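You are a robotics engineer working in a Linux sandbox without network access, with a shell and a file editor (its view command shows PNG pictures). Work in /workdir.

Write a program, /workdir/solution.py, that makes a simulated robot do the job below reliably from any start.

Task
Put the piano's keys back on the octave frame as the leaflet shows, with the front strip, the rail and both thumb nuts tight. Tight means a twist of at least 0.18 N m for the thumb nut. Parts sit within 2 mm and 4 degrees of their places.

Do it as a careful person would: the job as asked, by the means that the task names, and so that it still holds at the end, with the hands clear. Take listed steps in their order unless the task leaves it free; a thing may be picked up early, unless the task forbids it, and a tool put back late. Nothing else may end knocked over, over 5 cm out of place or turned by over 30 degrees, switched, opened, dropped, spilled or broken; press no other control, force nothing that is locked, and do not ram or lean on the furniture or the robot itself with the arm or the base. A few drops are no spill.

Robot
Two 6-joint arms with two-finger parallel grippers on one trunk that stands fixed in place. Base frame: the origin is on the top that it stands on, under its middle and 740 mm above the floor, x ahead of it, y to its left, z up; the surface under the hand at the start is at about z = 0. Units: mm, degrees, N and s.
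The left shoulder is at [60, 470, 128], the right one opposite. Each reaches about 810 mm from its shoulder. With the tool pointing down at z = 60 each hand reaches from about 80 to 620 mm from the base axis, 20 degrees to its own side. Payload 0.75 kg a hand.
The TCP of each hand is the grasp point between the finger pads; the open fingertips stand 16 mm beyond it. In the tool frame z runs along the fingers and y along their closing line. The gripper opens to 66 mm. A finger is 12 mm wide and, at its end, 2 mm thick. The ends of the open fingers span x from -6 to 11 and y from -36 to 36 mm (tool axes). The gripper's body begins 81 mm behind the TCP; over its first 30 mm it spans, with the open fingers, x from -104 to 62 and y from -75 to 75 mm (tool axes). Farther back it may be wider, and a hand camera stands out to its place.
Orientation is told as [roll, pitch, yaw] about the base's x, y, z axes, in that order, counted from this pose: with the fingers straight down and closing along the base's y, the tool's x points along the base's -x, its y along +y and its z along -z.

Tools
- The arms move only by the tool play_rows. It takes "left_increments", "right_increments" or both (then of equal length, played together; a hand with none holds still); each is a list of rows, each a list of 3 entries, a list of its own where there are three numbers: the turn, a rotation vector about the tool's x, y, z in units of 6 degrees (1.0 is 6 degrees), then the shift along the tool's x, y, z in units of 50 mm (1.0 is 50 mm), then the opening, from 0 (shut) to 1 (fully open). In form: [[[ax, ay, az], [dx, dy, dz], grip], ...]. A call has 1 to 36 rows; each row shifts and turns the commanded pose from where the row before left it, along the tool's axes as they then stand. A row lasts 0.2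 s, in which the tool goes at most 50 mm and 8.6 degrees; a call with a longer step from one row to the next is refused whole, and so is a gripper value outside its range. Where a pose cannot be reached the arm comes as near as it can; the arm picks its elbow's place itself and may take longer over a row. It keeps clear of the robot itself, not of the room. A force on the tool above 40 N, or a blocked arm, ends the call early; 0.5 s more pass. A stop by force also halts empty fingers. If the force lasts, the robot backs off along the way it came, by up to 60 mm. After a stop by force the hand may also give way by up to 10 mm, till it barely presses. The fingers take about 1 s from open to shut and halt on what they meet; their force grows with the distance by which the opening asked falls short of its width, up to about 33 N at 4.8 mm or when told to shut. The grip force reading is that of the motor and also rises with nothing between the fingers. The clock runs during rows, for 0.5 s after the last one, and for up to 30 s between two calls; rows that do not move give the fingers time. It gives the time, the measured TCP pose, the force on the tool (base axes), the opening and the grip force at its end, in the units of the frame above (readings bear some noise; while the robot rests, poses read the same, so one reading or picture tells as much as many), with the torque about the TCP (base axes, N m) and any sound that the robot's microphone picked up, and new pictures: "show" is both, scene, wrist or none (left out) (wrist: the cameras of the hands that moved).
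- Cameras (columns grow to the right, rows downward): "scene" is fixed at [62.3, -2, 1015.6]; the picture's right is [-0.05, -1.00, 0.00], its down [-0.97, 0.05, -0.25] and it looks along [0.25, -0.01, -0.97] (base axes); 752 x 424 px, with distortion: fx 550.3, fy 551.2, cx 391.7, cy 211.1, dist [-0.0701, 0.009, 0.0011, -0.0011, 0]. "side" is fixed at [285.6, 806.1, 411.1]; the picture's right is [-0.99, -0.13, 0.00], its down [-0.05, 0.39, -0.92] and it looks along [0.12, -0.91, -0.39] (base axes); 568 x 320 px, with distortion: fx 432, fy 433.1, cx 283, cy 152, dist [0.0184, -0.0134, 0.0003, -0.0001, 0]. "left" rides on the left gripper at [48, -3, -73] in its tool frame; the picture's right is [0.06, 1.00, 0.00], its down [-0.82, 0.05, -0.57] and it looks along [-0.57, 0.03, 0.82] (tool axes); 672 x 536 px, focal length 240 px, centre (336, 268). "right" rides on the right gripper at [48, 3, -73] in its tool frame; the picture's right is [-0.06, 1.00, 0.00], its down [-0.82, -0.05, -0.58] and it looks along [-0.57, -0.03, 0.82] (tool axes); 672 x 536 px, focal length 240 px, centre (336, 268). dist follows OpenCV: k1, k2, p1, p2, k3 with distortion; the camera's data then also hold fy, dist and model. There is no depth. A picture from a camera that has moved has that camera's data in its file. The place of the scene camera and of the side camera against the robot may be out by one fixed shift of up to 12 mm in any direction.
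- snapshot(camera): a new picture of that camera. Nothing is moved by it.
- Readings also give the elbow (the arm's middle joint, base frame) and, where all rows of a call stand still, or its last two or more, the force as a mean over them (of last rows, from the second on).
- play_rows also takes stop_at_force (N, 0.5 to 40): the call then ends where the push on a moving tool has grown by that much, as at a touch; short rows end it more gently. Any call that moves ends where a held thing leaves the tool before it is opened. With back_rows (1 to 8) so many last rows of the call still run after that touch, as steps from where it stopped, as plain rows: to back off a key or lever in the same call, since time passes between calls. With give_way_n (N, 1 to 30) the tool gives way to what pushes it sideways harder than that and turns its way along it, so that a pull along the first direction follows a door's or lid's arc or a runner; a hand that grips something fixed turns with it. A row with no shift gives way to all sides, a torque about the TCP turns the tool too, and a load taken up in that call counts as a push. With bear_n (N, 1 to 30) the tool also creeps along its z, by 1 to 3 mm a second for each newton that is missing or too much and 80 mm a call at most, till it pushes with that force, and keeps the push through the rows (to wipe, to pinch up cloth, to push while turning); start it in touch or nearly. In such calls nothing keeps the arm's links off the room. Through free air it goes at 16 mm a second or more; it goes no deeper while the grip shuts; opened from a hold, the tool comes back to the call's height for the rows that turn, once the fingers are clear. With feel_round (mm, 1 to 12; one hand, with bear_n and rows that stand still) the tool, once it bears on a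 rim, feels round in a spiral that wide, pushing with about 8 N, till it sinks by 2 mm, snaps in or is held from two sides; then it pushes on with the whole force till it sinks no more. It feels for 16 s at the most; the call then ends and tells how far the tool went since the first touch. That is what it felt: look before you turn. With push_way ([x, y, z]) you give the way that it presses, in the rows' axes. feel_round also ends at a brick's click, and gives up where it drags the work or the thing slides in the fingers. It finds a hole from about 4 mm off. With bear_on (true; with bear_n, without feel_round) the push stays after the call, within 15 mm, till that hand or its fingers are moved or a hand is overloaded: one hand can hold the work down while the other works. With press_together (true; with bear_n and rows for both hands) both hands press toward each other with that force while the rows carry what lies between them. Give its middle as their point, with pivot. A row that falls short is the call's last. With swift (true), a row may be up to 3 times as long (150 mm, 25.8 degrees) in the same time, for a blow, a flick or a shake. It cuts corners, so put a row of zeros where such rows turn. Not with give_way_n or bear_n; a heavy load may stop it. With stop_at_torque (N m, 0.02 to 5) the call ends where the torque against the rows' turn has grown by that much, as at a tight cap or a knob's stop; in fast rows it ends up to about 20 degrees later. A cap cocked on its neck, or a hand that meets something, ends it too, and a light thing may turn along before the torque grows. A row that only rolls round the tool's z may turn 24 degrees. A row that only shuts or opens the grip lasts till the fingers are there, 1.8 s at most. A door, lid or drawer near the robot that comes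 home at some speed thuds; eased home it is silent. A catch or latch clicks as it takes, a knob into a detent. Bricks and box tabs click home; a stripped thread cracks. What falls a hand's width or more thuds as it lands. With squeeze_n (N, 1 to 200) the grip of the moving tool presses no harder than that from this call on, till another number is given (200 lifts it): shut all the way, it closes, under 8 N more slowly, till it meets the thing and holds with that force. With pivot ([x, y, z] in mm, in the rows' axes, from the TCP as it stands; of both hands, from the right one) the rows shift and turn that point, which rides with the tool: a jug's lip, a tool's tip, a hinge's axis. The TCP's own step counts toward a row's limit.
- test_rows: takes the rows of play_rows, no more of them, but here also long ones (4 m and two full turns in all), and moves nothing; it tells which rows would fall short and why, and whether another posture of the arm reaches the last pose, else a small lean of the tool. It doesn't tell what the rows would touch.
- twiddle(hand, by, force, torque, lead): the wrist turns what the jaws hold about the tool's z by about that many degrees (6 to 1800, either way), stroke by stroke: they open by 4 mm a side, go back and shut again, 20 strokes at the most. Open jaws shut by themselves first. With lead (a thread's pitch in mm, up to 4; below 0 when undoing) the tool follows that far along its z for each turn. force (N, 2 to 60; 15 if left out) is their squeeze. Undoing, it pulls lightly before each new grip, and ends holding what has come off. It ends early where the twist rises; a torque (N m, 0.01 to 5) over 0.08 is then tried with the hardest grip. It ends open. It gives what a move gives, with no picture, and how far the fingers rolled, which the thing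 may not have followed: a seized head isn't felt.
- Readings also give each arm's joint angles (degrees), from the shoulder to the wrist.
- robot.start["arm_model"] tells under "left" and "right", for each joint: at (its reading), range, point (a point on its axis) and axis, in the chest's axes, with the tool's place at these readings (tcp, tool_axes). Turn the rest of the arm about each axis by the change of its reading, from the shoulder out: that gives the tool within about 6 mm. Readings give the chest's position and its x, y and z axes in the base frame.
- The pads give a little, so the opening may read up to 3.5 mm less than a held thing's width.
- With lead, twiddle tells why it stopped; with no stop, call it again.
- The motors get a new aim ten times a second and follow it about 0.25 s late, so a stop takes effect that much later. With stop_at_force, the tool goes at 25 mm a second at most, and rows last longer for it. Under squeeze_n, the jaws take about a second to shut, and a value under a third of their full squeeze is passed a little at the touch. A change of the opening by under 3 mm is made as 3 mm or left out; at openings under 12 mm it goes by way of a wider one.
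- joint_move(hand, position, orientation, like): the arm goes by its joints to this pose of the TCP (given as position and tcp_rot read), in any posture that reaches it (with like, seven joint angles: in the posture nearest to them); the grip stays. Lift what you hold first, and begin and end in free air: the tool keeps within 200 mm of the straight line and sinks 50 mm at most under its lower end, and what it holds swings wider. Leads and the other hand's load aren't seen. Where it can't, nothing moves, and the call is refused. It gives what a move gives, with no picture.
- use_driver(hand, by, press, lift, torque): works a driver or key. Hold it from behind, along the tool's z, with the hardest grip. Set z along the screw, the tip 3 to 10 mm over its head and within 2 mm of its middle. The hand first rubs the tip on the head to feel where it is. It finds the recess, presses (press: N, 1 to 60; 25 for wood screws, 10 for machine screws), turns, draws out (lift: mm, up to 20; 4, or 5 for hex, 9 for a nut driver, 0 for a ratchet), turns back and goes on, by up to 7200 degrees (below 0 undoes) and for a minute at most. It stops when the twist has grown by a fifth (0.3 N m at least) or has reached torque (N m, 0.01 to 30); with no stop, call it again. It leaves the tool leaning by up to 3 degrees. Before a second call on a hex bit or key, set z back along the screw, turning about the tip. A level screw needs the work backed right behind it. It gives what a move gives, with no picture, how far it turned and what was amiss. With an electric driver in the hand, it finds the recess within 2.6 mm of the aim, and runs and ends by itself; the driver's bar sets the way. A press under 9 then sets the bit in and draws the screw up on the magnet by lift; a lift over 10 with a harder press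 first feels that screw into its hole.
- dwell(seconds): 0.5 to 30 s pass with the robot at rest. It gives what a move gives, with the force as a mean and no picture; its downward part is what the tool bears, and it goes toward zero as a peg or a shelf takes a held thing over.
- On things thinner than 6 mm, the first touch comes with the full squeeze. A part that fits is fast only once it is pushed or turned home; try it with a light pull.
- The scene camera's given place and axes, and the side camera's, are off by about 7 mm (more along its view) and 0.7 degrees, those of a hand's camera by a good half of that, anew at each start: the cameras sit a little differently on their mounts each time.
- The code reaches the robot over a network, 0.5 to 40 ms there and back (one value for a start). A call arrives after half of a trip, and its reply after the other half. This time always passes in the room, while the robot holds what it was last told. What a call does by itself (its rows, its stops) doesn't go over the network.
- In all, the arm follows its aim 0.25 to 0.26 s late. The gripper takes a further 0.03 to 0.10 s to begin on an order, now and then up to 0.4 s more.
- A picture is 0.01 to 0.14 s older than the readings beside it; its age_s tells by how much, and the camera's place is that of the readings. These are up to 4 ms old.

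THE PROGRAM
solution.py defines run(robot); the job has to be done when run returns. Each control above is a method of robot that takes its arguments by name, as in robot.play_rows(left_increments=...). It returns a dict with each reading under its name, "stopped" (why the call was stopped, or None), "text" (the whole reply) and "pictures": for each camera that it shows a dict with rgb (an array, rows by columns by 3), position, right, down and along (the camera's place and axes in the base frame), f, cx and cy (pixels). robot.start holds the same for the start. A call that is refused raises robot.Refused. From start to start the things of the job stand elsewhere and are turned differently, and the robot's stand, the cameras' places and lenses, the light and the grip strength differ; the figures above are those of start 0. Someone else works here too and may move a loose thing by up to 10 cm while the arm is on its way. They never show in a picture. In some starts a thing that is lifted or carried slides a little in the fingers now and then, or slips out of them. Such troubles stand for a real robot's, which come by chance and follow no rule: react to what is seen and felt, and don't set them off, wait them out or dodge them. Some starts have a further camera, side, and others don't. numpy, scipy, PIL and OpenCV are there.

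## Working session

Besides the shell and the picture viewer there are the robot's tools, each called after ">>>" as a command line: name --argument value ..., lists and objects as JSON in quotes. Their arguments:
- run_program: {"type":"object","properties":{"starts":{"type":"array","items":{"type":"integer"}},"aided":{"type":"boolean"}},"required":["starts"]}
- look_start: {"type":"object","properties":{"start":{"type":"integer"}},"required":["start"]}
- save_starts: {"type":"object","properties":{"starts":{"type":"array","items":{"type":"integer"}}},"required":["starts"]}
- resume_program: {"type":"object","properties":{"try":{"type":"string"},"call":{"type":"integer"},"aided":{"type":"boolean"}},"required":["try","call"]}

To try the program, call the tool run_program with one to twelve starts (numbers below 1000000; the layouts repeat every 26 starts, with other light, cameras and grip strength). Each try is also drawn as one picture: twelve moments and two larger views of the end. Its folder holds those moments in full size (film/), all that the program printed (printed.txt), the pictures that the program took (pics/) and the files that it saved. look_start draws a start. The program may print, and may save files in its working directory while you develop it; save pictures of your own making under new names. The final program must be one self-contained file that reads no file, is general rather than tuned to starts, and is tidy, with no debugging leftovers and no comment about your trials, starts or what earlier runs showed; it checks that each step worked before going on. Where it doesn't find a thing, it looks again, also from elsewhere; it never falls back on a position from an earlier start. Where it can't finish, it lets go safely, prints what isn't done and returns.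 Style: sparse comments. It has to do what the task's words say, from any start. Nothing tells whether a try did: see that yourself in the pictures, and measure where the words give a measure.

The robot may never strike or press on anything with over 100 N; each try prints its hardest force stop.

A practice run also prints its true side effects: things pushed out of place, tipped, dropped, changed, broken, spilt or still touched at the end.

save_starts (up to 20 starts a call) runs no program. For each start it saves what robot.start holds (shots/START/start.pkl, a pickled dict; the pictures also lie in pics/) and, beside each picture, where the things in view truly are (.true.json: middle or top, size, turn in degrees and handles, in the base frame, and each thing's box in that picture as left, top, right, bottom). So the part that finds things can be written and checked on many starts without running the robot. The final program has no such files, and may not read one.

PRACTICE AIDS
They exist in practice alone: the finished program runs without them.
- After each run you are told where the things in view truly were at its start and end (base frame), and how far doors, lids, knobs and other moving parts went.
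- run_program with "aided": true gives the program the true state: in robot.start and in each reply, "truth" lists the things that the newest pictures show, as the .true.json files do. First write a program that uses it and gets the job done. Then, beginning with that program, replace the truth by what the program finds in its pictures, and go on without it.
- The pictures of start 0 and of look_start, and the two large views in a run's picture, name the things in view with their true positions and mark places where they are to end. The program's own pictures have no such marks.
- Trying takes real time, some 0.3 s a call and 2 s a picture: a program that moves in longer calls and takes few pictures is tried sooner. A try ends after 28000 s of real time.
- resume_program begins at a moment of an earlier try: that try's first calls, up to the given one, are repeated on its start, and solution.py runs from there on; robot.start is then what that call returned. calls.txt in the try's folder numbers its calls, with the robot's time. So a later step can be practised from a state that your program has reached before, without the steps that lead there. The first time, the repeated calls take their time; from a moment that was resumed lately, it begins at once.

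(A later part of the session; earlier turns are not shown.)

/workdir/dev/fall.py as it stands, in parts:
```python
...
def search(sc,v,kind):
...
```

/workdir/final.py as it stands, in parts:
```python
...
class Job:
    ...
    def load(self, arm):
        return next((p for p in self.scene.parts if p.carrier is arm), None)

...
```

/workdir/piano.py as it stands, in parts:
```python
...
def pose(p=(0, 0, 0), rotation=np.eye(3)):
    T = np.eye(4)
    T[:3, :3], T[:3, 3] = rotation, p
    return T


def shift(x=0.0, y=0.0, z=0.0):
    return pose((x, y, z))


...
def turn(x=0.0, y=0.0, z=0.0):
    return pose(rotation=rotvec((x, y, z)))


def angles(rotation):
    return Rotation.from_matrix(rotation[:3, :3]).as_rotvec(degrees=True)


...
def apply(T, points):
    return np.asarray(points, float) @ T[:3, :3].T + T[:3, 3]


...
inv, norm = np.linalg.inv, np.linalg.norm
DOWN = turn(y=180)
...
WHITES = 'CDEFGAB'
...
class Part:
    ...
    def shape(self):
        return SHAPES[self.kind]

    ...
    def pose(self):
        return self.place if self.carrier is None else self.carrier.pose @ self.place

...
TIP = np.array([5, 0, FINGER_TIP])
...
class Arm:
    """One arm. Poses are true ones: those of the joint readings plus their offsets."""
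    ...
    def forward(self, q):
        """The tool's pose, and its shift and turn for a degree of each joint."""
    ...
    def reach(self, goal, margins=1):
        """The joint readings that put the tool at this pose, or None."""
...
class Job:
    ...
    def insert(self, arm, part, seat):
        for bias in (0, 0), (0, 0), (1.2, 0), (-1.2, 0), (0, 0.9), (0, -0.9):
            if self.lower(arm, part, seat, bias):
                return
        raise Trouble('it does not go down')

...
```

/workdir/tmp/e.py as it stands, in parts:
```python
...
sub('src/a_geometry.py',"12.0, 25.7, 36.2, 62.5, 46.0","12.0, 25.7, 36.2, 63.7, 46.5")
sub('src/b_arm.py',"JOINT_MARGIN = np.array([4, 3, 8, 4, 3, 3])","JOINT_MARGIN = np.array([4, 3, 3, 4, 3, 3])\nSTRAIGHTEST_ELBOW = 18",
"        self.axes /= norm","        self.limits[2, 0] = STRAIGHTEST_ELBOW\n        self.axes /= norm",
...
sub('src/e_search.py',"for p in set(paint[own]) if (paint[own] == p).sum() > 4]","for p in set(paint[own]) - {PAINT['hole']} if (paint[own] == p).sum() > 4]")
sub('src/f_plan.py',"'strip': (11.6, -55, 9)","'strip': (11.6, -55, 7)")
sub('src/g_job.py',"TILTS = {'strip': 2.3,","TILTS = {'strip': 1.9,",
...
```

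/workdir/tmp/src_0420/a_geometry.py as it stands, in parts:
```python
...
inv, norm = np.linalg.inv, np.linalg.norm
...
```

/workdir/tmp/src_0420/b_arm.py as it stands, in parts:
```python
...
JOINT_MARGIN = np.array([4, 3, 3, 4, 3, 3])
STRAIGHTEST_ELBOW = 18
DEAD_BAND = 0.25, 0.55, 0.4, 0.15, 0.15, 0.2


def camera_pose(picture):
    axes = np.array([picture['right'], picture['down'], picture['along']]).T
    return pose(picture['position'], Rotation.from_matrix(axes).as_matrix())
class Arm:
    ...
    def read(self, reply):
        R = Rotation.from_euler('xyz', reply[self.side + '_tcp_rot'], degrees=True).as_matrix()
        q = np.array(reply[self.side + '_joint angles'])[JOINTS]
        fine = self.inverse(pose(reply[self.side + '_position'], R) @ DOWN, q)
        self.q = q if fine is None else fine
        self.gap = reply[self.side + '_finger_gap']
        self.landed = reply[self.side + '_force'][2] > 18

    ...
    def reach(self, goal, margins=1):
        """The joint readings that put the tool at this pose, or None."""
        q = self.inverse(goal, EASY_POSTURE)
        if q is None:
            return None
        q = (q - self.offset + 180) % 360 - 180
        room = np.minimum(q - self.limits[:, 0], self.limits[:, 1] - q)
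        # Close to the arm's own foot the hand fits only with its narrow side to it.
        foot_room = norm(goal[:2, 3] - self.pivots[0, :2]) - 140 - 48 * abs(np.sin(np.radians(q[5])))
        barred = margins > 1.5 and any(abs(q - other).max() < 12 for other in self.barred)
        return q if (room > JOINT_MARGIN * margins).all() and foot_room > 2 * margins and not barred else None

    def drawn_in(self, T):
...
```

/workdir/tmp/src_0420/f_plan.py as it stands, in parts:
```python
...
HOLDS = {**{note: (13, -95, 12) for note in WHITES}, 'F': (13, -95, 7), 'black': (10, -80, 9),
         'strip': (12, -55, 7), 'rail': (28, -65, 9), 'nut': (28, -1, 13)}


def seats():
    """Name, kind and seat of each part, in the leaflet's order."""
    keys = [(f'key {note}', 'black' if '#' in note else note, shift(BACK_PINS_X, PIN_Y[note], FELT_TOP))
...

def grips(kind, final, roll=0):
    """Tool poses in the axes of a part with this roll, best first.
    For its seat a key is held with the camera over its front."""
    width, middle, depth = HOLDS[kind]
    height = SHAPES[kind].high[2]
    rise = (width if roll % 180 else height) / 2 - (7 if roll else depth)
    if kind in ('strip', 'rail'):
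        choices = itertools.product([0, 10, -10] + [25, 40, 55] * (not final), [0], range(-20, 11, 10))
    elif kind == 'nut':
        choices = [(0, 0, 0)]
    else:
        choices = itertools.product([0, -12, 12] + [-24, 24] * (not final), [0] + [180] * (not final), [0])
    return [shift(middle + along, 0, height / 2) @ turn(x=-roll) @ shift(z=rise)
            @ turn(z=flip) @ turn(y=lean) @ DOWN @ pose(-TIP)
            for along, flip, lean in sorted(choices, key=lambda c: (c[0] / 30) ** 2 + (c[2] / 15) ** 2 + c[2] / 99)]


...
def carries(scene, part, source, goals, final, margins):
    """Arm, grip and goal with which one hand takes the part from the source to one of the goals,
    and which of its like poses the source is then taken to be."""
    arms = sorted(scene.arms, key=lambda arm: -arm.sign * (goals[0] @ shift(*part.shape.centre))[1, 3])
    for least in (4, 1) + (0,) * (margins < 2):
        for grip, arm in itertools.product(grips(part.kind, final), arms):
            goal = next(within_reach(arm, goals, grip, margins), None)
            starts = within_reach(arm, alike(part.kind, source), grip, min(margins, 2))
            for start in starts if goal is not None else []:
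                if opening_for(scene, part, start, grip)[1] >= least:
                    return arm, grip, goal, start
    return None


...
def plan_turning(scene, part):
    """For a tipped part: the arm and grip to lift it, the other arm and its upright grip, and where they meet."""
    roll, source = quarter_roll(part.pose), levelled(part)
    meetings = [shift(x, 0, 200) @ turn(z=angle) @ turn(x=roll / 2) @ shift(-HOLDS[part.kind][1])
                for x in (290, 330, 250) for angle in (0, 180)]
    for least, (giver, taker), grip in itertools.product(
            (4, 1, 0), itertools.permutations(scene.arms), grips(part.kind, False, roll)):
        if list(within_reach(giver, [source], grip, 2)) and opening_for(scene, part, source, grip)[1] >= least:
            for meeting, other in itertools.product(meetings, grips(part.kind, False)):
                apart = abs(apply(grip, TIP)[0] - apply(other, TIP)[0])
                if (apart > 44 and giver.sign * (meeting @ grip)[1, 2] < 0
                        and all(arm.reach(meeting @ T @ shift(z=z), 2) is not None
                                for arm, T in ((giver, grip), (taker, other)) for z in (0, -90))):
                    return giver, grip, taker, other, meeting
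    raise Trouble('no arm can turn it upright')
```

View /workdir/runs/040_start721/film.png

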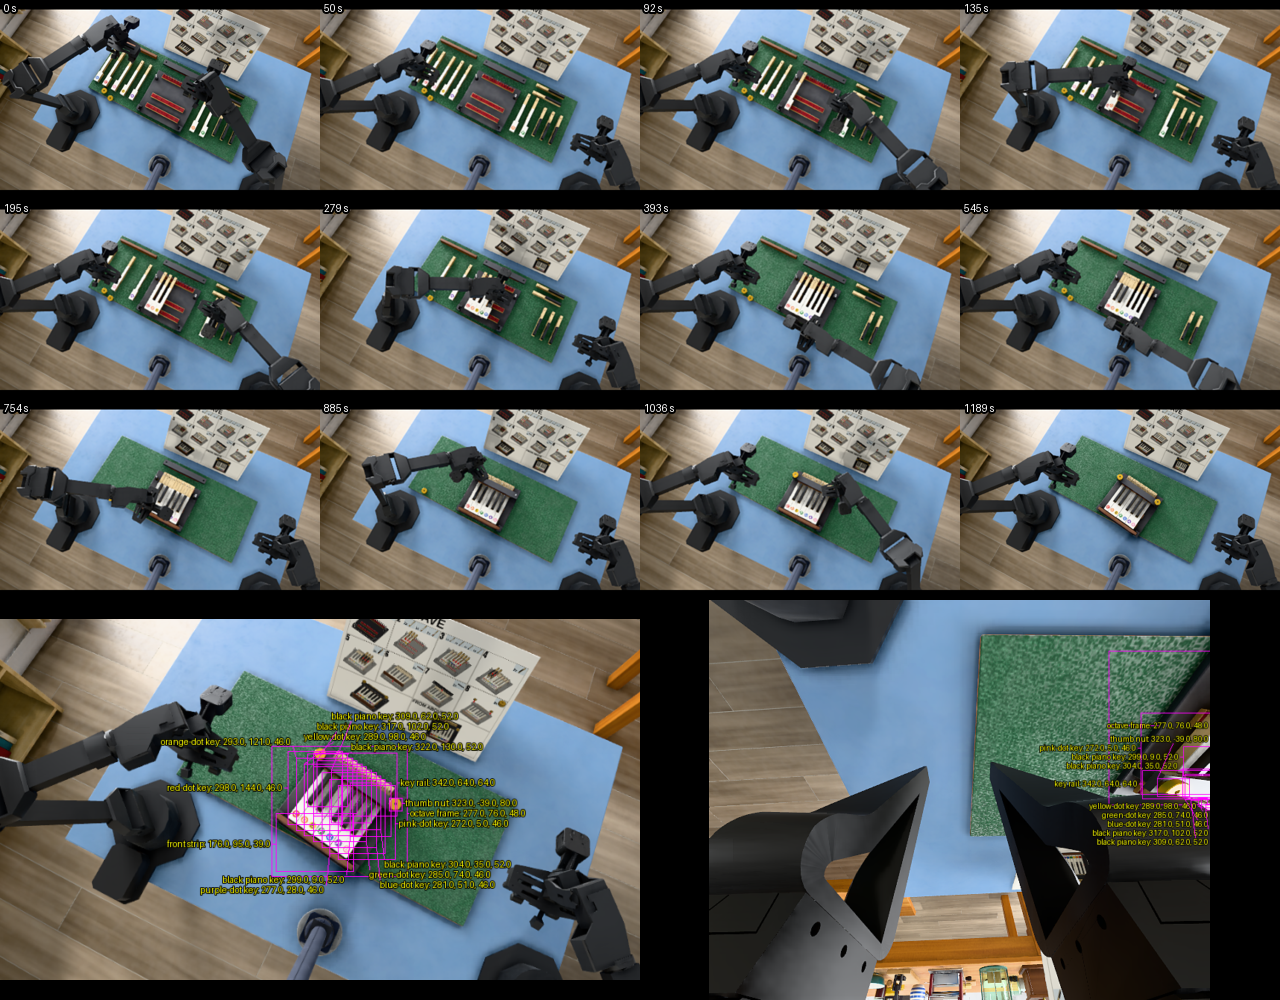

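```bash
cd /workdir; cat dev/full.py dev/wrap.py build.sh; ls runs/040_start705/pics | tail -40
```

```text
import sys,os;sys.path.insert(0,'/workdir/dev')
from wrap import *
def run(robot): main(robot)
"""dev wrapper: logs everything to log.txt, dumps the scene before/after each fit, prints little"""
import sys,pickle,time,traceback,builtins,re;sys.path.insert(0,'/workdir')
import piano
from piano import *
np.set_printoptions(precision=1,suppress=True,linewidth=220,floatmode='fixed')
class Log:
    f=None;calls=0;t=0;fits=None;brief=''
def log(*a):
    print(f'[{Log.calls}]',*a,file=Log.f,flush=True)
class Proxy:
    def __init__(s,r): s._r=r;s.start=r.start;s.Refused=r.Refused
    def __getattr__(s,n):
        def f(**k):
            Log.calls+=1;o=getattr(s._r,n)(**k);Log.t=o.get('t',Log.t)
            if o.get('truth'): Log.truth=o['truth'];pickle.dump((Log.calls,o['truth']),Log.truths);Log.truths.flush()
            if n=='play_rows':
                side='left' if 'left_increments' in k else 'right'
                extra=[l for l in o['text'].split('\n') if not re.match(r't:|left_|right_|chest|stops so far|(left|right) joints allow|$',l)]
                if (o['stopped'] or extra) and 'torque grew' not in str(o['stopped']): log('  !!',o['stopped'],extra)
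                Log.force=np.array(o[side+'_force']);Log.grip=o[side+'_gripper_force']
                if 'stop_at_torque' in k: Log.torque=o[side+'_torque'][2]
            elif n!='snapshot': log(n,k,o['stopped'],[l for l in o['text'].split('\n') if not re.match(r'left_|right_|chest',l)],o.get(k.get('hand','')+'_position'),o.get(k.get('hand','')+'_force'))
            return o
        return f
def state(sc,extra=()):
    ps=list(sc.parts)+[p for p in extra if p not in sc.parts and p is not sc.frame]
    car=lambda p: None if p.carrier is None else 'frame' if p.carrier is sc.frame else p.carrier.side
    return dict(frame=sc.frame.place.copy(),mat=sc.mat,green=sc.green[::50].copy(),doubt=sc.doubt.copy(),n=len(sc.parts),parts=[(p.kind,p.place.copy(),car(p)) for p in ps],
        arms=[{k:copy.copy(v) for k,v in vars(a).items() if k!='robot'} for a in sc.arms]),ps
def describe(p):
    return f'{p.kind} {p.centre} roll {roll_of(p.pose):.0f} pitch {-np.degrees(np.arcsin(p.pose[2,0])):.0f} yaw {heading(p.pose):.0f}'
def install_hooks():
    fit0=Scene.fit
    def fit(sc,view,free=None,things=None,frame_shift=(0,0,0),**k):
        k['frame_shift']=frame_shift
        s,ps=state(sc,things or ());t=time.time();m=fit0(sc,view,free,things,**k)
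        if k.get('learn',True):
            idx=lambda p: -1 if p is sc.frame else ps.index(p)
            pickle.dump(dict(call=Log.calls,side=view.arm.side,before=s,after=state(sc,things or ())[0],free={idx(p):v for p,v in (free or {}).items()},things=things and [idx(p) for p in things],k=k,match={idx(p):v for p,v in m.items()}),Log.fits);Log.fits.flush()
            main=[p for p in ps if p.carrier is view.arm or p in (free or {})]
            Log.last=f"fr {m.get(sc.frame,0):.2f} "+' '.join(f'{p.kind} {m.get(p,0):.2f}'+(f' hand {apply(inv(p.place),TIP)} {angles(p.place@DOWN)}' if p.carrier is view.arm else '') for p in main)
            if not any(p.carrier is view.arm for p in main) or free: log(' fit',view.arm.side[0],Log.last,view.arm.pose[:3,3],'off',view.arm.offset,'F',sc.frame.pose[:2,3],round(heading(sc.frame.pose),1),f'{time.time()-t:.1f}s')
        return m
    Scene.fit=fit
    play0=Arm.play
    def play(a,aims,*x,**k):
        q0,c0=a.q.copy(),a.command.copy()
        try: return play0(a,aims,*x,**k)
        finally: pickle.dump((Log.calls,a.side,q0,c0,np.array(aims),a.q.copy(),a.lag.copy(),a.offset.copy(),a.gap,Log.force),Log.moves);Log.moves.flush()
    Arm.play=play
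    def note(job,part,*a): log('  ',part.kind,*[str(np.round(x,2) if isinstance(x,float) else x).replace('\n','') for x in a],'|',Log.last,'fz',Log.force[2])
    Job.note=note
    ff0=piano.find_fallen
    def ff(sc,views,kind):
        C=[];t=time.time();sc.note=lambda p,m,c,s,e: C.append((m*e,m,c,s,e,p));o=ff0(sc,views,kind)
        pickle.dump((state(sc)[0],kind,[(v.call,v.arm.side,v.T) for v in views],sc.enough),open(f'fallen_{Log.calls}_{len(views)}.pkl','wb'))
        Log.brief+='E'*(len(views)>1);log('FALLEN',kind,len(views),'->',o and describe(o),f'{time.time()-t:.0f}s')
        for _,m,c,s,e,p in sorted(C,key=lambda c:-c[0])[:3]: log(f'      m{m:.2f} sh{s/c:.2f} ex{e/c:.2f} n{c:.0f}',describe(p))
        return o
    piano.find_fallen=ff
    v0=Job.view
    def view(job,arm):
        v=v0(job,arm);v.call=Log.calls;return v
    Job.view=view
    roll0=Arm.roll
    def roll(a,angle,*x,**k):
        q=a.q[5];o=roll0(a,angle,*x,**k)
        if k: log('   roll',angle,k,'turned',round(a.sign*(q-a.q[5])),o[-200:][16:70],'gap',a.gap,'tq',Log.torque,'grip',Log.grip)
        return o
    Arm.roll=roll
    def trace(name,tag):
        f0=getattr(Job,name)
        def f(job,*a,**k):
            log(name,*[getattr(x,'side',None) or getattr(x,'kind',None) or (x if isinstance(x,(str,tuple)) else '') for x in a],f't={Log.t:.0f}');Log.brief+=tag
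            try: return f0(job,*a,**k)
            except Trouble as e:
                if not getattr(e,'seen',0): e.seen=1;log('TROUBLE in',name,e);Log.brief+=f'<{Log.calls}:{str(e)[:14]+str(e)[44:64] if len(str(e))>44 else e}>'
                raise
        setattr(Job,name,f)
    for n,t in dict(survey='s',pick='p',put_down='d',lower='L',tighten='T',check='c',stroke_over='K',make_room='M',push='P',turn_upright='U',take_over='O',install=' ').items():
        if hasattr(Job,n): trace(n,t)
    i0=Job.install
    def install(job,*a,**k):
        pickle.dump((Log.calls,state(job.scene)[0],job.busy and job.busy.side),open(f'state_{Log.calls}.pkl','wb'))
        Log.brief+='|'+str(a[0]);return i0(job,*a,**k)
    Job.install=install
def restore(sc,s):
    for a,d in zip(sc.arms,s['arms']): vars(a).update(copy.deepcopy(d))
    sc.frame.place,sc.mat,sc.doubt=s['frame'].copy(),s['mat'],s['doubt'].copy();ps=[];sc.green=s.get('green',sc.green)
    for k,T,c in s['parts']:
        p=Part(k,T.copy());p.carrier={None:None,'frame':sc.frame,'left':sc.arms[0],'right':sc.arms[1]}[c];ps.append(p)
    sc.parts=ps[:s['n']];return ps
def resumed(robot,run,call):
    d='/workdir/runs/'+run;now=robot.start;robot.start=pickle.load(open(d+'/start.pkl','rb'));pickle.dump(robot.start,open('start.pkl','wb'))
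    job=Job(robot);Log.calls,s,busy=pickle.load(open(f'{d}/state_{call}.pkl','rb'));restore(job.scene,s)
    job.busy=next((a for a in job.arms if a.side==busy),None);return job
def resumed_fit(robot,run,call):
    d='/workdir/runs/'+run;robot.start=pickle.load(open(d+'/start.pkl','rb'));pickle.dump(robot.start,open('start.pkl','wb'))
    job=Job(robot);f=open(d+'/fits.pkl','rb');rec=None
    while 1:
        try: r=pickle.load(f)
        except Exception: break
        if r['call']==call: rec=r
    restore(job.scene,rec['after']);Log.calls=call;Log.force=np.zeros(3)
    job.busy=next(a for a in job.arms if a.side==rec['side']);return job
def main(robot,body=None):
    Log.f=open('log.txt','w');Log.fits=open('fits.pkl','wb');Log.moves=open('moves.pkl','wb');Log.truths=open('truth.pkl','wb');install_hooks();t=time.time()
    pickle.dump({k:v for k,v in robot.start.items()},open('start.pkl','wb'))
    piano.print=lambda *a: log('PRINT',*a)
    try: (body or piano.run)(Proxy(robot))
    except Exception: log(traceback.format_exc());print(traceback.format_exc()[-150:])
    print(Log.brief,f'calls {Log.calls} t {Log.t:.0f} real {time.time()-t:.0f}')
#!/bin/sh
cd /workdir; cat src/[a-z]_*.py > piano.py
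python - <<'P'
import re
s=open('/workdir/piano.py').read()
s=s.replace("    def note(self, *a):\n        pass\n\n","")
s=re.sub(r"(?m)^ *(self|scene)\.note\(.*\n","",s)
open('/workdir/final.py','w').write(s)
P
063_right.json
063_right.png
065_right.json
065_right.png
069_right.json
069_right.png
071_right.json
071_right.png
079_left.json
079_left.png
082_left.json
082_left.png
086_right.json
086_right.png
094_right.json
094_right.png
097_right.json
097_right.png
101_right.json
101_right.png
105_right.json
105_right.png
108_right.json
108_right.png
112_right.json
112_right.png
115_right.json
115_right.png
117_right.json
117_right.png
121_right.json
121_right.png
125_right.json
125_right.png
128_right.json
128_right.png
132_right.json
132_right.png
135_right.json
135_right.png
```

```bash
cd /workdir; cat > dev/trunk.py <<'E'
import sys,pickle;sys.path.insert(0,'/workdir')
from piano import *
def run(robot):
    out=[];shown=0
    for side in ('left','right'):
        arm=Arm(robot,side)
        for y in (-120,-80,-40,0,40,80,120):
          for yaw in range(-180,180,30):
            for lean,gap in ((0,30),(20,30),(-20,30)):
                if side=='left' and (lean or y%80): continue
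                P=lambda x: shift(x,y,6)@turn(z=yaw)@turn(y=lean)@DOWN@pose(-TIP)
                xs=np.arange(185,20,-5.)
                q0=arm.reach(P(xs[0]))
                if q0 is None: continue
                # go by joints' midpoints to keep the posture
                T=arm.pose;rows=[]
                goals=[arm.forward(arm.q+(q0-arm.q)*t)[0] for t in (1/3,2/3)]+[P(x) for x in xs]
                for G in goals:
                    s=inv(T)@G;rows.append([(angles(s)/6).tolist(),(s[:3,3]/50).tolist(),gap/66]);T=G
                try: r=robot.test_rows(**{side+'_increments':rows})
                except robot.Refused as e: r={'text':'REFUSED '+str(e)}
                out.append((side,y,yaw,lean,r['text']))
                if shown<3: shown+=1;print(side,y,yaw,lean,r['text'][:500])
    pickle.dump(out,open('trunk.pkl','wb'));print(len(out))
E
cp dev/trunk.py solution.py
```

```text
(no output)
```

>>> run_program --starts '[705]'

```text
start 705: the program ran to its end; ended at 3 s after 253 calls; force stops 0; side effects: none; picture: runs/041_start705/film.png
truly, at the start (base frame, mm): octave frame middle [311.0, 25.0, 48.0], turned -91.0 degrees; red-dot key middle [334.0, 340.0, 22.0], turned -91.0 degrees; black piano key middle [326.0, -233.0, 28.0], turned -91.0 degrees; orange-dot key middle [326.0, -135.0, 22.0], turned -91.0 degrees; black piano key middle [325.0, -275.0, 28.0], turned -91.0 degrees; yellow-dot key middle [332.0, 240.0, 22.0], turned -91.0 degrees; green-dot key middle [325.0, -185.0, 22.0], turned -91.0 degrees; black piano key middle [324.0, -317.0, 28.0], turned -91.0 degrees; blue-dot key middle [335.0, 390.0, 22.0], turned -91.0 degrees; black piano key middle [445.0, -221.0, 28.0], turned -1.0 degrees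; purple-dot key middle [332.0, 190.0, 22.0], turned -91.0 degrees; black piano key middle [487.0, -222.0, 28.0], turned -1.0 degrees; pink-dot key middle [333.0, 290.0, 22.0], turned -91.0 degrees; front strip middle [483.0, 287.0, 25.0], turned -91.0 degrees; key rail middle [479.0, 22.0, 19.0], turned -91.0 degrees; thumb nut middle [198.0, 339.0, 21.0], turned -131.0 degrees
truly, at the end (base frame, mm): octave frame middle [311.0, 25.0, 48.0], turned -91.0 degrees; red-dot key middle [334.0, 340.0, 22.0], turned -91.0 degrees; black piano key middle [326.0, -233.0, 28.0], turned -91.0 degrees; orange-dot key middle [326.0, -135.0, 22.0], turned -91.0 degrees; black piano key middle [325.0, -275.0, 28.0], turned -91.0 degrees; yellow-dot key middle [332.0, 240.0, 22.0], turned -91.0 degrees; green-dot key middle [325.0, -185.0, 22.0], turned -91.0 degrees; black piano key middle [324.0, -317.0, 28.0], turned -91.0 degrees; blue-dot key middle [335.0, 390.0, 22.0], turned -91.0 degrees; black piano key middle [445.0, -221.0, 28.0], turned -1.0 degrees; purple-dot key middle [332.0, 190.0, 22.0], turned -91.0 degrees; black piano key middle [487.0, -222.0, 28.0], turned -1.0 degrees; pink-dot key middle [333.0, 290.0, 22.0], turned -91.0 degrees; front strip middle [483.0, 287.0, 25.0], turned -91.0 degrees; key rail middle [479.0, 22.0, 19.0], turned -91.0 degrees; thumb nut middle [198.0, 339.0, 21.0], turned -131.0 degrees
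left -80 -180 0 left hand would fall short: row 2, 3, 4, 5, 6, 7, 8, 9, 10, 11, 12, 13, 14, 15, 16, 17, 18, 19, 20, 21, 22, 23, 24, 25, 26, 27, 28, 29, 30, 31, 32, 33, 34, 35 (row 2: the arm would meet the other arm; short by 73.0 mm and 33.0 degrees; no clear posture reaches the last pose from here)
left -80 -150 0 left hand would fall short: row 2, 3, 4, 5, 6, 7, 8, 9, 10, 11, 12, 13, 14, 15, 16, 17, 18, 19, 20, 21, 22, 23, 24, 25, 26, 27, 28, 29, 30, 31, 32, 33, 34, 35 (row 2: the arm would meet the other arm; short by 81.0 mm and 30.0 degrees; no clear posture reaches the last pose from here)
left -80 -120 0 left hand would fall short: row 2, 3, 4, 5, 6, 7, 8, 9, 10, 11, 12, 13, 14, 15, 16, 17, 18, 19, 20, 21, 22, 23, 24, 25, 26, 27, 28, 29, 30, 31, 32, 33, 34, 35 (row 2: the arm would meet the other arm; short by 81.0 mm and 24.0 degrees; no clear posture reaches the last pose from here)
253
```

```bash
cd /workdir; cp final.py solution.py; python - <<'E'
import pickle,re
o=pickle.load(open('runs/041_start705/trunk.pkl','rb'))
import collections
print(collections.Counter(re.sub(r'[\d.]+','N',re.search(r'\(row.*?;',t).group(0)) if '(row' in t else t[:50] for *_,t in o))
for side,y,yaw,lean,t in o:
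    if side=='right' and lean==0:
        m=re.search(r'\(row (\d+): ([^;]*)',t)
        print(side,y,yaw,lean,(185-5*(int(m.group(1))-3),m.group(2)) if m else t[:60])
E
```

```text
Counter({"(row N: the arm would meet the robot's body;": 186, 'every row is in reach': 45, '(row N: the arm would meet the other arm;': 12, '(row N: joint N at its end (N is at the shoulder);': 10})
right -120 -180 0 every row is in reach
right -120 -150 0 every row is in reach
right -120 -120 0 every row is in reach
right -120 -90 0 (75, 'joint 6 at its end (1 is at the shoulder)')
right -120 -60 0 every row is in reach
right -120 -30 0 every row is in reach
right -120 0 0 every row is in reach
right -120 30 0 every row is in reach
right -120 60 0 every row is in reach
right -120 90 0 every row is in reach
right -120 120 0 (50, "the arm would meet the robot's body")
right -120 150 0 every row is in reach
right -80 -180 0 (60, "the arm would meet the robot's body")
right -80 -150 0 (65, "the arm would meet the robot's body")
right -80 -120 0 (65, "the arm would meet the robot's body")
right -80 -90 0 (80, 'joint 6 at its end (1 is at the shoulder)')
right -80 -60 0 every row is in reach
right -80 -30 0 every row is in reach
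right -80 0 0 (50, "the arm would meet the robot's body")
right -80 30 0 (65, "the arm would meet the robot's body")
right -80 60 0 (65, "the arm would meet the robot's body")
right -80 90 0 (25, "the arm would meet the robot's body")
right -80 120 0 (75, "the arm would meet the robot's body")
right -80 150 0 (95, "the arm would meet the robot's body")
right -40 -180 0 (105, "the arm would meet the robot's body")
right -40 -150 0 (85, "the arm would meet the robot's body")
right -40 -120 0 (90, "the arm would meet the robot's body")
right -40 -90 0 (90, "the arm would meet the robot's body")
right -40 -60 0 (60, "the arm would meet the robot's body")
right -40 -30 0 (60, "the arm would meet the robot's body")
right -40 0 0 (55, "the arm would meet the robot's body")
right -40 30 0 (80, "the arm would meet the robot's body")
right -40 60 0 (90, "the arm would meet the robot's body")
right -40 90 0 (95, "the arm would meet the robot's body")
right -40 120 0 (75, "the arm would meet the robot's body")
right -40 150 0 (110, "the arm would meet the robot's body")
right 0 -180 0 (115, "the arm would meet the robot's body")
right 0 -150 0 (75, "the arm would meet the robot's body")
right 0 -120 0 (95, "the arm would meet the robot's body")
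right 0 -90 0 (95, "the arm would meet the robot's body")
right 0 -60 0 (90, "the arm would meet the robot's body")
right 0 -30 0 (70, "the arm would meet the robot's body")
right 0 0 0 (65, "the arm would meet the robot's body")
right 0 30 0 (65, "the arm would meet the robot's body")
right 0 60 0 (90, "the arm would meet the robot's body")
right 0 90 0 (95, "the arm would meet the robot's body")
right 0 120 0 (100, "the arm would meet the robot's body")
right 0 150 0 (80, "the arm would meet the robot's body")
right 40 -180 0 (95, "the arm would meet the robot's body")
right 40 -150 0 (110, "the arm would meet the robot's body")
right 40 -120 0 (60, "the arm would meet the robot's body")
right 40 -90 0 (90, "the arm would meet the robot's body")
right 40 -60 0 (85, "the arm would meet the robot's body")
right 40 -30 0 (80, "the arm would meet the robot's body")
right 40 0 0 (55, "the arm would meet the robot's body")
right 40 30 0 (55, "the arm would meet the robot's body")
right 40 60 0 (50, "the arm would meet the robot's body")
right 40 90 0 (85, "the arm would meet the robot's body")
right 40 120 0 (85, "the arm would meet the robot's body")
right 40 150 0 (85, "the arm would meet the robot's body")
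right 80 -180 0 (50, "the arm would meet the robot's body")
right 80 -150 0 (90, "the arm would meet the robot's body")
right 80 -120 0 (75, "the arm would meet the robot's body")
right 80 -90 0 (90, 'joint 6 at its end (1 is at the shoulder)')
right 80 -60 0 (55, "the arm would meet the robot's body")
right 80 -30 0 (55, "the arm would meet the robot's body")
right 80 0 0 (45, "the arm would meet the robot's body")
right 80 30 0 every row is in reach
right 80 60 0 every row is in reach
right 80 90 0 every row is in reach
right 80 120 0 (45, "the arm would meet the robot's body")
right 80 150 0 (50, "the arm would meet the robot's body")
```

```bash
cd /workdir; cat > tmp/trunkfit.py <<'E'
import pickle,re,sys;sys.path.insert(0,'/workdir')
from piano import *
from scipy.optimize import least_squares
o=pickle.load(open('runs/041_start705/trunk.pkl','rb'))
P=lambda x,y,yaw,lean: shift(x,y,6)@turn(z=yaw)@turn(y=lean)@DOWN@pose(-TIP)
hit=[];free=[]
for side,y,yaw,lean,t in o:
    m=re.search(r'\(row (\d+): ([^;]*)',t)
    if m and 'body' in m.group(2):
        x=185-5*(int(m.group(1))-3);hit.append((side,P(x+2.5,y,yaw,lean),(y,yaw,lean,x)))
    elif not m: free+= [(side,P(x,y,yaw,lean)) for x in range(25,120,10)]
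img=np.full((600,600,3),255,np.uint8)
for s,T,(y,yaw,lean,x) in hit:
    # point of the trunk axis nearest to tool z=-120
    p=apply(inv(T),[0,0,apply(T,[0,0,-120])[2]])
    cv2.circle(img,(int(300+2*p[0]),int(300+2*p[1])),3,{0:(0,0,0),20:(0,0,255),-20:(255,0,0)}[lean] if s=='right' else (0,160,0),-1)
cv2.line(img,(0,300),(600,300),(200,200,200));cv2.line(img,(300,0),(300,600),(200,200,200))
for k in range(-100,101,50): cv2.line(img,(300+2*k,295),(300+2*k,305),0);cv2.line(img,(295,300+2*k),(305,300+2*k),0)
cv2.imwrite('tmp/trunk.png',img)
pickle.dump((hit,free),open('tmp/trunk2.pkl','wb'))
E
python tmp/trunkfit.py
```

```text
(no output)
```

View /workdir/tmp/trunk.png

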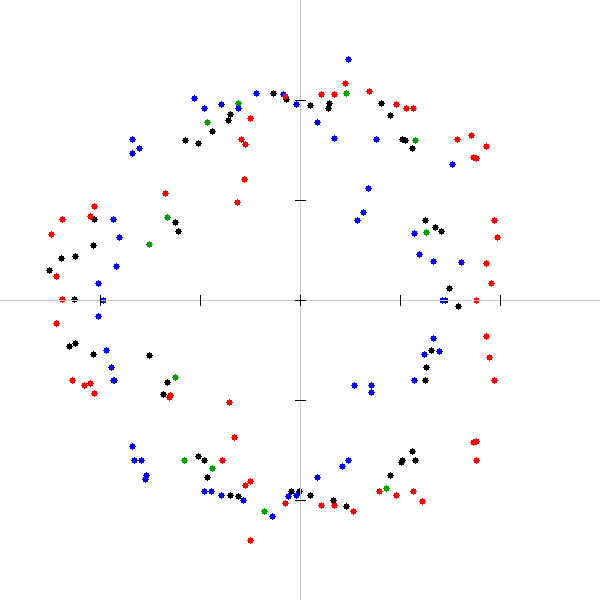

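```bash
cd /workdir; cat > tmp/trunkfit2.py <<'E'
import pickle,sys;sys.path.insert(0,'/workdir')
from piano import *
from scipy.optimize import least_squares
hit,free=pickle.load(open('tmp/trunk2.pkl','rb'))
Ts=np.array([T for s,T,_ in hit]);Fs=np.array([T for s,T in free])
def pts(v):
    p=v.reshape(-1,3);return np.vstack([p,p*[1,-1,1]])
def room(P,Ts):
    w=np.einsum('nij,pj->npi',Ts[:,:3,:3],P)+Ts[:,None,:3,3]
    return np.linalg.norm(w[...,:2],axis=2).min(1)
R=40
def res(v):
    r=room(pts(v),Ts)-R;f=np.minimum(room(pts(v),Fs)-R,0)
    return np.r_[np.where(r>0,2.5*r,r),0.5*f]
best=None
rng=np.random.default_rng(0)
for k in range(30):
    v0=np.array([(-85,10,-110),(-25,62,-110),(25,62,-100),(35,20,-80),(30,10,-180)],float)+rng.normal(0,1,(5,3))*[8,8,30]
    s=least_squares(res,v0.ravel())
    if best is None or s.cost<best.cost: best=s
print(best.x.reshape(-1,3).round(),best.cost)
r=room(pts(best.x),Ts)-R;print(np.percentile(r,[0,5,25,50,75,95,100]).round())
for i in np.argsort(-r)[:6]: print(hit[i][0],hit[i][2],r[i].round())
for s,T,k in hit:
    if k[0]==0 and k[1] in (0,90,-90) : print(s,k)
E
python tmp/trunkfit2.py; sed -n 1,60p src/a_geometry.py
```

```text
[[ -83.   11. -158.]
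 [ -16.   67.  -83.]
 [  29.   67. -114.]
 [   4.   45.   86.]
 [  39.    7. -133.]] 9950.75323377719
[-27. -15.  -8.  -4.  -1.   6.  18.]
right (120, -180, 20, 75) 18.0
right (120, 30, -20, 70) 16.0
right (120, 0, -20, 65) 13.0
right (-80, 30, 20, 60) 10.0
right (0, 0, 20, 40) 9.0
right (-80, 60, -20, 55) 7.0
left (0, -90, 0, 95)
left (0, 0, 0, 65)
left (0, 90, 0, 95)
right (0, -90, 0, 95)
right (0, -90, 20, 95)
right (0, -90, -20, 95)
right (0, 0, 0, 65)
right (0, 0, 20, 40)
right (0, 0, -20, 115)
right (0, 90, 0, 95)
right (0, 90, 20, 95)
right (0, 90, -20, 95)
"""Puts a piano octave back together with two arms and their hand cameras.

A model of the frame and the parts is fitted to the edges in each picture. That
gives the parts' poses and the arms' true joint angles, and steers each part onto
its pins. Units: mm and degrees.
"""
import contextlib
import copy
import itertools

import cv2
import numpy as np
from scipy.linalg import block_diag
from scipy.optimize import linear_sum_assignment
from scipy.spatial.transform import Rotation


class Trouble(Exception):
    """A step did not work out."""


class Lost(Trouble):
    """A thing is not to be found, so trying again is of no use."""


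# ---------------------------------------------------------------- poses

def pose(p=(0, 0, 0), rotation=np.eye(3)):
    T = np.eye(4)
    T[:3, :3], T[:3, 3] = rotation, p
    return T


def shift(x=0.0, y=0.0, z=0.0):
    return pose((x, y, z))


def rotvec(v):
    return Rotation.from_rotvec(v, degrees=True).as_matrix()


def turn(x=0.0, y=0.0, z=0.0):
    return pose(rotation=rotvec((x, y, z)))


def angles(rotation):
    return Rotation.from_matrix(rotation[:3, :3]).as_rotvec(degrees=True)


def heading(T):
    return np.degrees(np.arctan2(T[1, 0], T[0, 0]))


def roll_of(T):
    return np.degrees(np.arctan2(T[2, 1], T[2, 2]))


def quarter_roll(T):
    return round(roll_of(T) / 90) * 90
```

```bash
cd /workdir; python - <<'E'
import re
p='src/b_arm.py';s=open(p).read()
s=s.replace("""DEAD_BAND = 0.25, 0.55, 0.4, 0.15, 0.15, 0.2
""","""DEAD_BAND = 0.25, 0.55, 0.4, 0.15, 0.15, 0.2
HAND_RIM = np.array([(-83, 0, -160), (-83, 0, -90), (40, 0, -160), (40, 0, -75),
                     (-18, 67, -85), (-18, -67, -85), (28, 67, -110), (28, -67, -110)])
TRUNK_RADIUS = 40
""")
s=s.replace("""        barred = margins > 1.5 and any(abs(q - other).max() < 12 for other in self.barred)
        return q if (room > JOINT_MARGIN * margins).all() and foot_room > 2 * margins and not barred else None
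""","""        trunk_room = norm(apply(self.forward(q)[0], HAND_RIM)[:, :2], axis=1).min() - TRUNK_RADIUS
        refusals = sum(abs(q - other).max() < 12 for other in self.barred)
        clear = foot_room > 2 * margins and trunk_room > 8 * (margins - 1.5) and refusals * (margins - 1) < 1
        return q if clear and (room > JOINT_MARGIN * margins).all() else None
""")
open(p,'w').write(s)
p='src/f_plan.py';s=open(p).read()
s=s.replace("""         'strip': (12, -55, 7), 'rail': (28, -65, 9), 'nut': (28, -1, 13)}
""","""         'strip': (12, -55, 7), 'rail': (28, -65, 9), 'nut': (28, -1, 13)}
# Farther places along a part, for a hand that has to lean away from the trunk.
OUTER_HOLDS = {**{note: (-12, 45, 85) for note in WHITES}, 'black': (0, 24, -42),
               'strip': (0, -30), 'rail': (0, -20), 'nut': (0,)}
""")
s=s.replace('''def grips(kind, final, roll=0):''','''def by_trunk(part, T):
    return norm(apply(T, part.shape.centre)[:2]) < 140


def grips(kind, final, roll=0, cramped=False):''')
s=s.replace("""        choices = itertools.product([0, -12, 12] + [-24, 24] * (not final), [0] + [180] * (not final), [0])
""","""        choices = itertools.product([0, -12, 12] + [-24, 24] * (not final), [0] + [180] * (not final), [0])
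    if cramped and not final:
        choices = [*choices, *itertools.product(OUTER_HOLDS[kind], (0, 180), [25])]
""")
s=s.replace("""itertools.product(grips(part.kind, final), arms):""","""itertools.product(grips(part.kind, final, 0, by_trunk(part, source)), arms):""")
s=s.replace("""itertools.permutations(scene.arms), grips(part.kind, False, roll)):""","""itertools.permutations(scene.arms), grips(part.kind, False, roll, by_trunk(part, source))):""")
open(p,'w').write(s)
E
./build.sh; cat > tmp/trunk3.py <<'E'
import pickle,sys;sys.path.insert(0,'/workdir')
from piano import *
hit,free=pickle.load(open('tmp/trunk2.pkl','rb'))
r=np.array([norm(apply(T,HAND_RIM)[:,:2],axis=1).min()-TRUNK_RADIUS for s,T,_ in hit])
print(np.percentile(r,[0,5,25,50,75,95,100]).round())
for i in np.argsort(-r)[:10]: print(hit[i][0],hit[i][2],r[i].round())
for i,(s,T,k) in enumerate(hit):
    if k[0]==0 and k[2]==0: print(s,k,r[i].round())
E
python tmp/trunk3.py; ls runs | grep -E '03[5-8]_' | tr '\n' ' '
```

```text
[-27. -15.  -9.  -4.   4.  22.  30.]
right (-80, -120, 20, 40) 30.0
right (-80, 0, 20, 40) 25.0
right (-40, 0, 20, 50) 25.0
right (40, 0, 20, 50) 25.0
right (40, -30, 20, 70) 24.0
right (-40, 30, 20, 70) 24.0
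right (-40, -90, 20, 80) 23.0
right (0, 60, 20, 80) 23.0
right (0, -60, 20, 80) 23.0
right (-80, -180, -20, 45) 22.0
left (0, -180, 0, 115) -10.0
left (0, -150, 0, 80) 4.0
left (0, -120, 0, 100) -4.0
left (0, -90, 0, 95) -2.0
left (0, -60, 0, 90) -13.0
left (0, -30, 0, 65) 1.0
left (0, 0, 0, 65) -8.0
left (0, 30, 0, 65) 1.0
left (0, 60, 0, 90) -13.0
left (0, 90, 0, 95) -2.0
left (0, 120, 0, 95) -9.0
left (0, 150, 0, 75) 4.0
right (0, -180, 0, 115) -10.0
right (0, -150, 0, 75) 4.0
right (0, -120, 0, 95) -9.0
right (0, -90, 0, 95) -2.0
right (0, -60, 0, 90) -13.0
right (0, -30, 0, 70) 6.0
right (0, 0, 0, 65) -8.0
right (0, 30, 0, 65) 1.0
right (0, 60, 0, 90) -13.0
right (0, 90, 0, 95) -2.0
right (0, 120, 0, 100) -4.0
right (0, 150, 0, 80) 4.0
035_start558 035_start559 035_start560 035_start561 035_start562 035_start563 035_start564 035_start565 035_start566 035_start567 035_start568 035_start569 036_start562 036_start568 036_start570 036_start571 036_start572 036_start574 036_start576 036_start578 036_start580 036_start582 036_start585 036_start588 037_start578 038_start601 038_start603 038_start605 038_start607 038_start609 038_start611 038_start613 038_start615 
```

```bash
cd /workdir; export OMP_NUM_THREADS=1; cat > tmp/trunkfit2.py <<'E'
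import pickle,sys;sys.path.insert(0,'/workdir')
from piano import *
from scipy.optimize import least_squares
hit,free=pickle.load(open('tmp/trunk2.pkl','rb'))
Ts=np.array([T for s,T,_ in hit]);Fs=np.array([T for s,T in free])
def pts(v):
    p=v.reshape(-1,3);return np.vstack([p,p*[1,-1,1]])
def room(P,Ts):
    w=np.einsum('nij,pj->npi',Ts[:,:3,:3],P)+Ts[:,None,:3,3]
    return np.linalg.norm(w[...,:2],axis=2).min(1)
rng=np.random.default_rng(0)
for R,n in ((25,6),(35,6),(45,5)):
  def res(v):
    r=room(pts(v),Ts)-R;f=np.minimum(room(pts(v),Fs)-R,0)
    return np.r_[np.where(r>0,2*r,r),0.5*f]
  best=None
  for k in range(40):
    v0=np.array([(-85,10,-110),(-25,62,-110),(25,62,-100),(35,20,-80),(30,10,-180),(0,50,-30)],float)[:n]+rng.normal(0,1,(n,3))*[12,12,50]
    s=least_squares(res,v0.ravel(),max_nfev=60)
    if best is None or s.cost<best.cost: best=s
  print(R,best.x.reshape(-1,3).round().tolist(),round(best.cost))
  r=room(pts(best.x),Ts)-R;print(np.percentile(r,[0,5,25,50,75,95,100]).round())
for y in (-80,-40,0,40,80):
    print(y,[(k[1],k[3]) for s,T,k in hit if s=='right' and k[0]==y and k[2]==20])
E
python tmp/trunkfit2.py
```

```text
25 [[-100.0, 18.0, -157.0], [-32.0, 77.0, -174.0], [32.0, 84.0, -165.0], [57.0, 20.0, -36.0], [-60.0, 16.0, -443.0], [3.0, 77.0, 73.0]] 6988
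[-19. -11.  -5.  -2.   2.   7.  24.]
35 [[-87.0, 16.0, -153.0], [-17.0, 71.0, -93.0], [26.0, 72.0, -167.0], [14.0, 27.0, 48.0], [43.0, 9.0, -130.0], [3.0, 64.0, 53.0]] 5761
[-27. -12.  -6.  -3.   0.   6.  18.]
45 [[-79.0, -4.0, -164.0], [-12.0, 61.0, -79.0], [16.0, 59.0, -66.0], [3.0, 44.0, 64.0], [31.0, 8.0, -152.0]] 7747
[-21. -12.  -6.  -4.  -1.   6.  27.]
-80 [(-180, 80), (-150, 75), (-120, 40), (0, 40), (30, 60), (60, 70), (90, 90), (120, 100), (150, 160)]
-40 [(-180, 175), (-150, 110), (-120, 95), (-90, 80), (-60, 30), (-30, 30), (0, 50), (30, 70), (60, 85), (90, 100), (120, 100), (150, 160)]
0 [(-180, 175), (-150, 95), (-120, 115), (-90, 95), (-60, 80), (-30, 60), (0, 40), (30, 55), (60, 80), (90, 95), (120, 115), (150, 100)]
40 [(-180, 170), (-150, 160), (-120, 90), (-90, 100), (-60, 85), (-30, 70), (0, 50), (30, 30), (120, 85), (150, 110)]
80 [(-180, 90), (-150, 160), (-120, 105), (-90, 75), (-60, 70), (-30, 50), (0, 30), (150, 70)]
```

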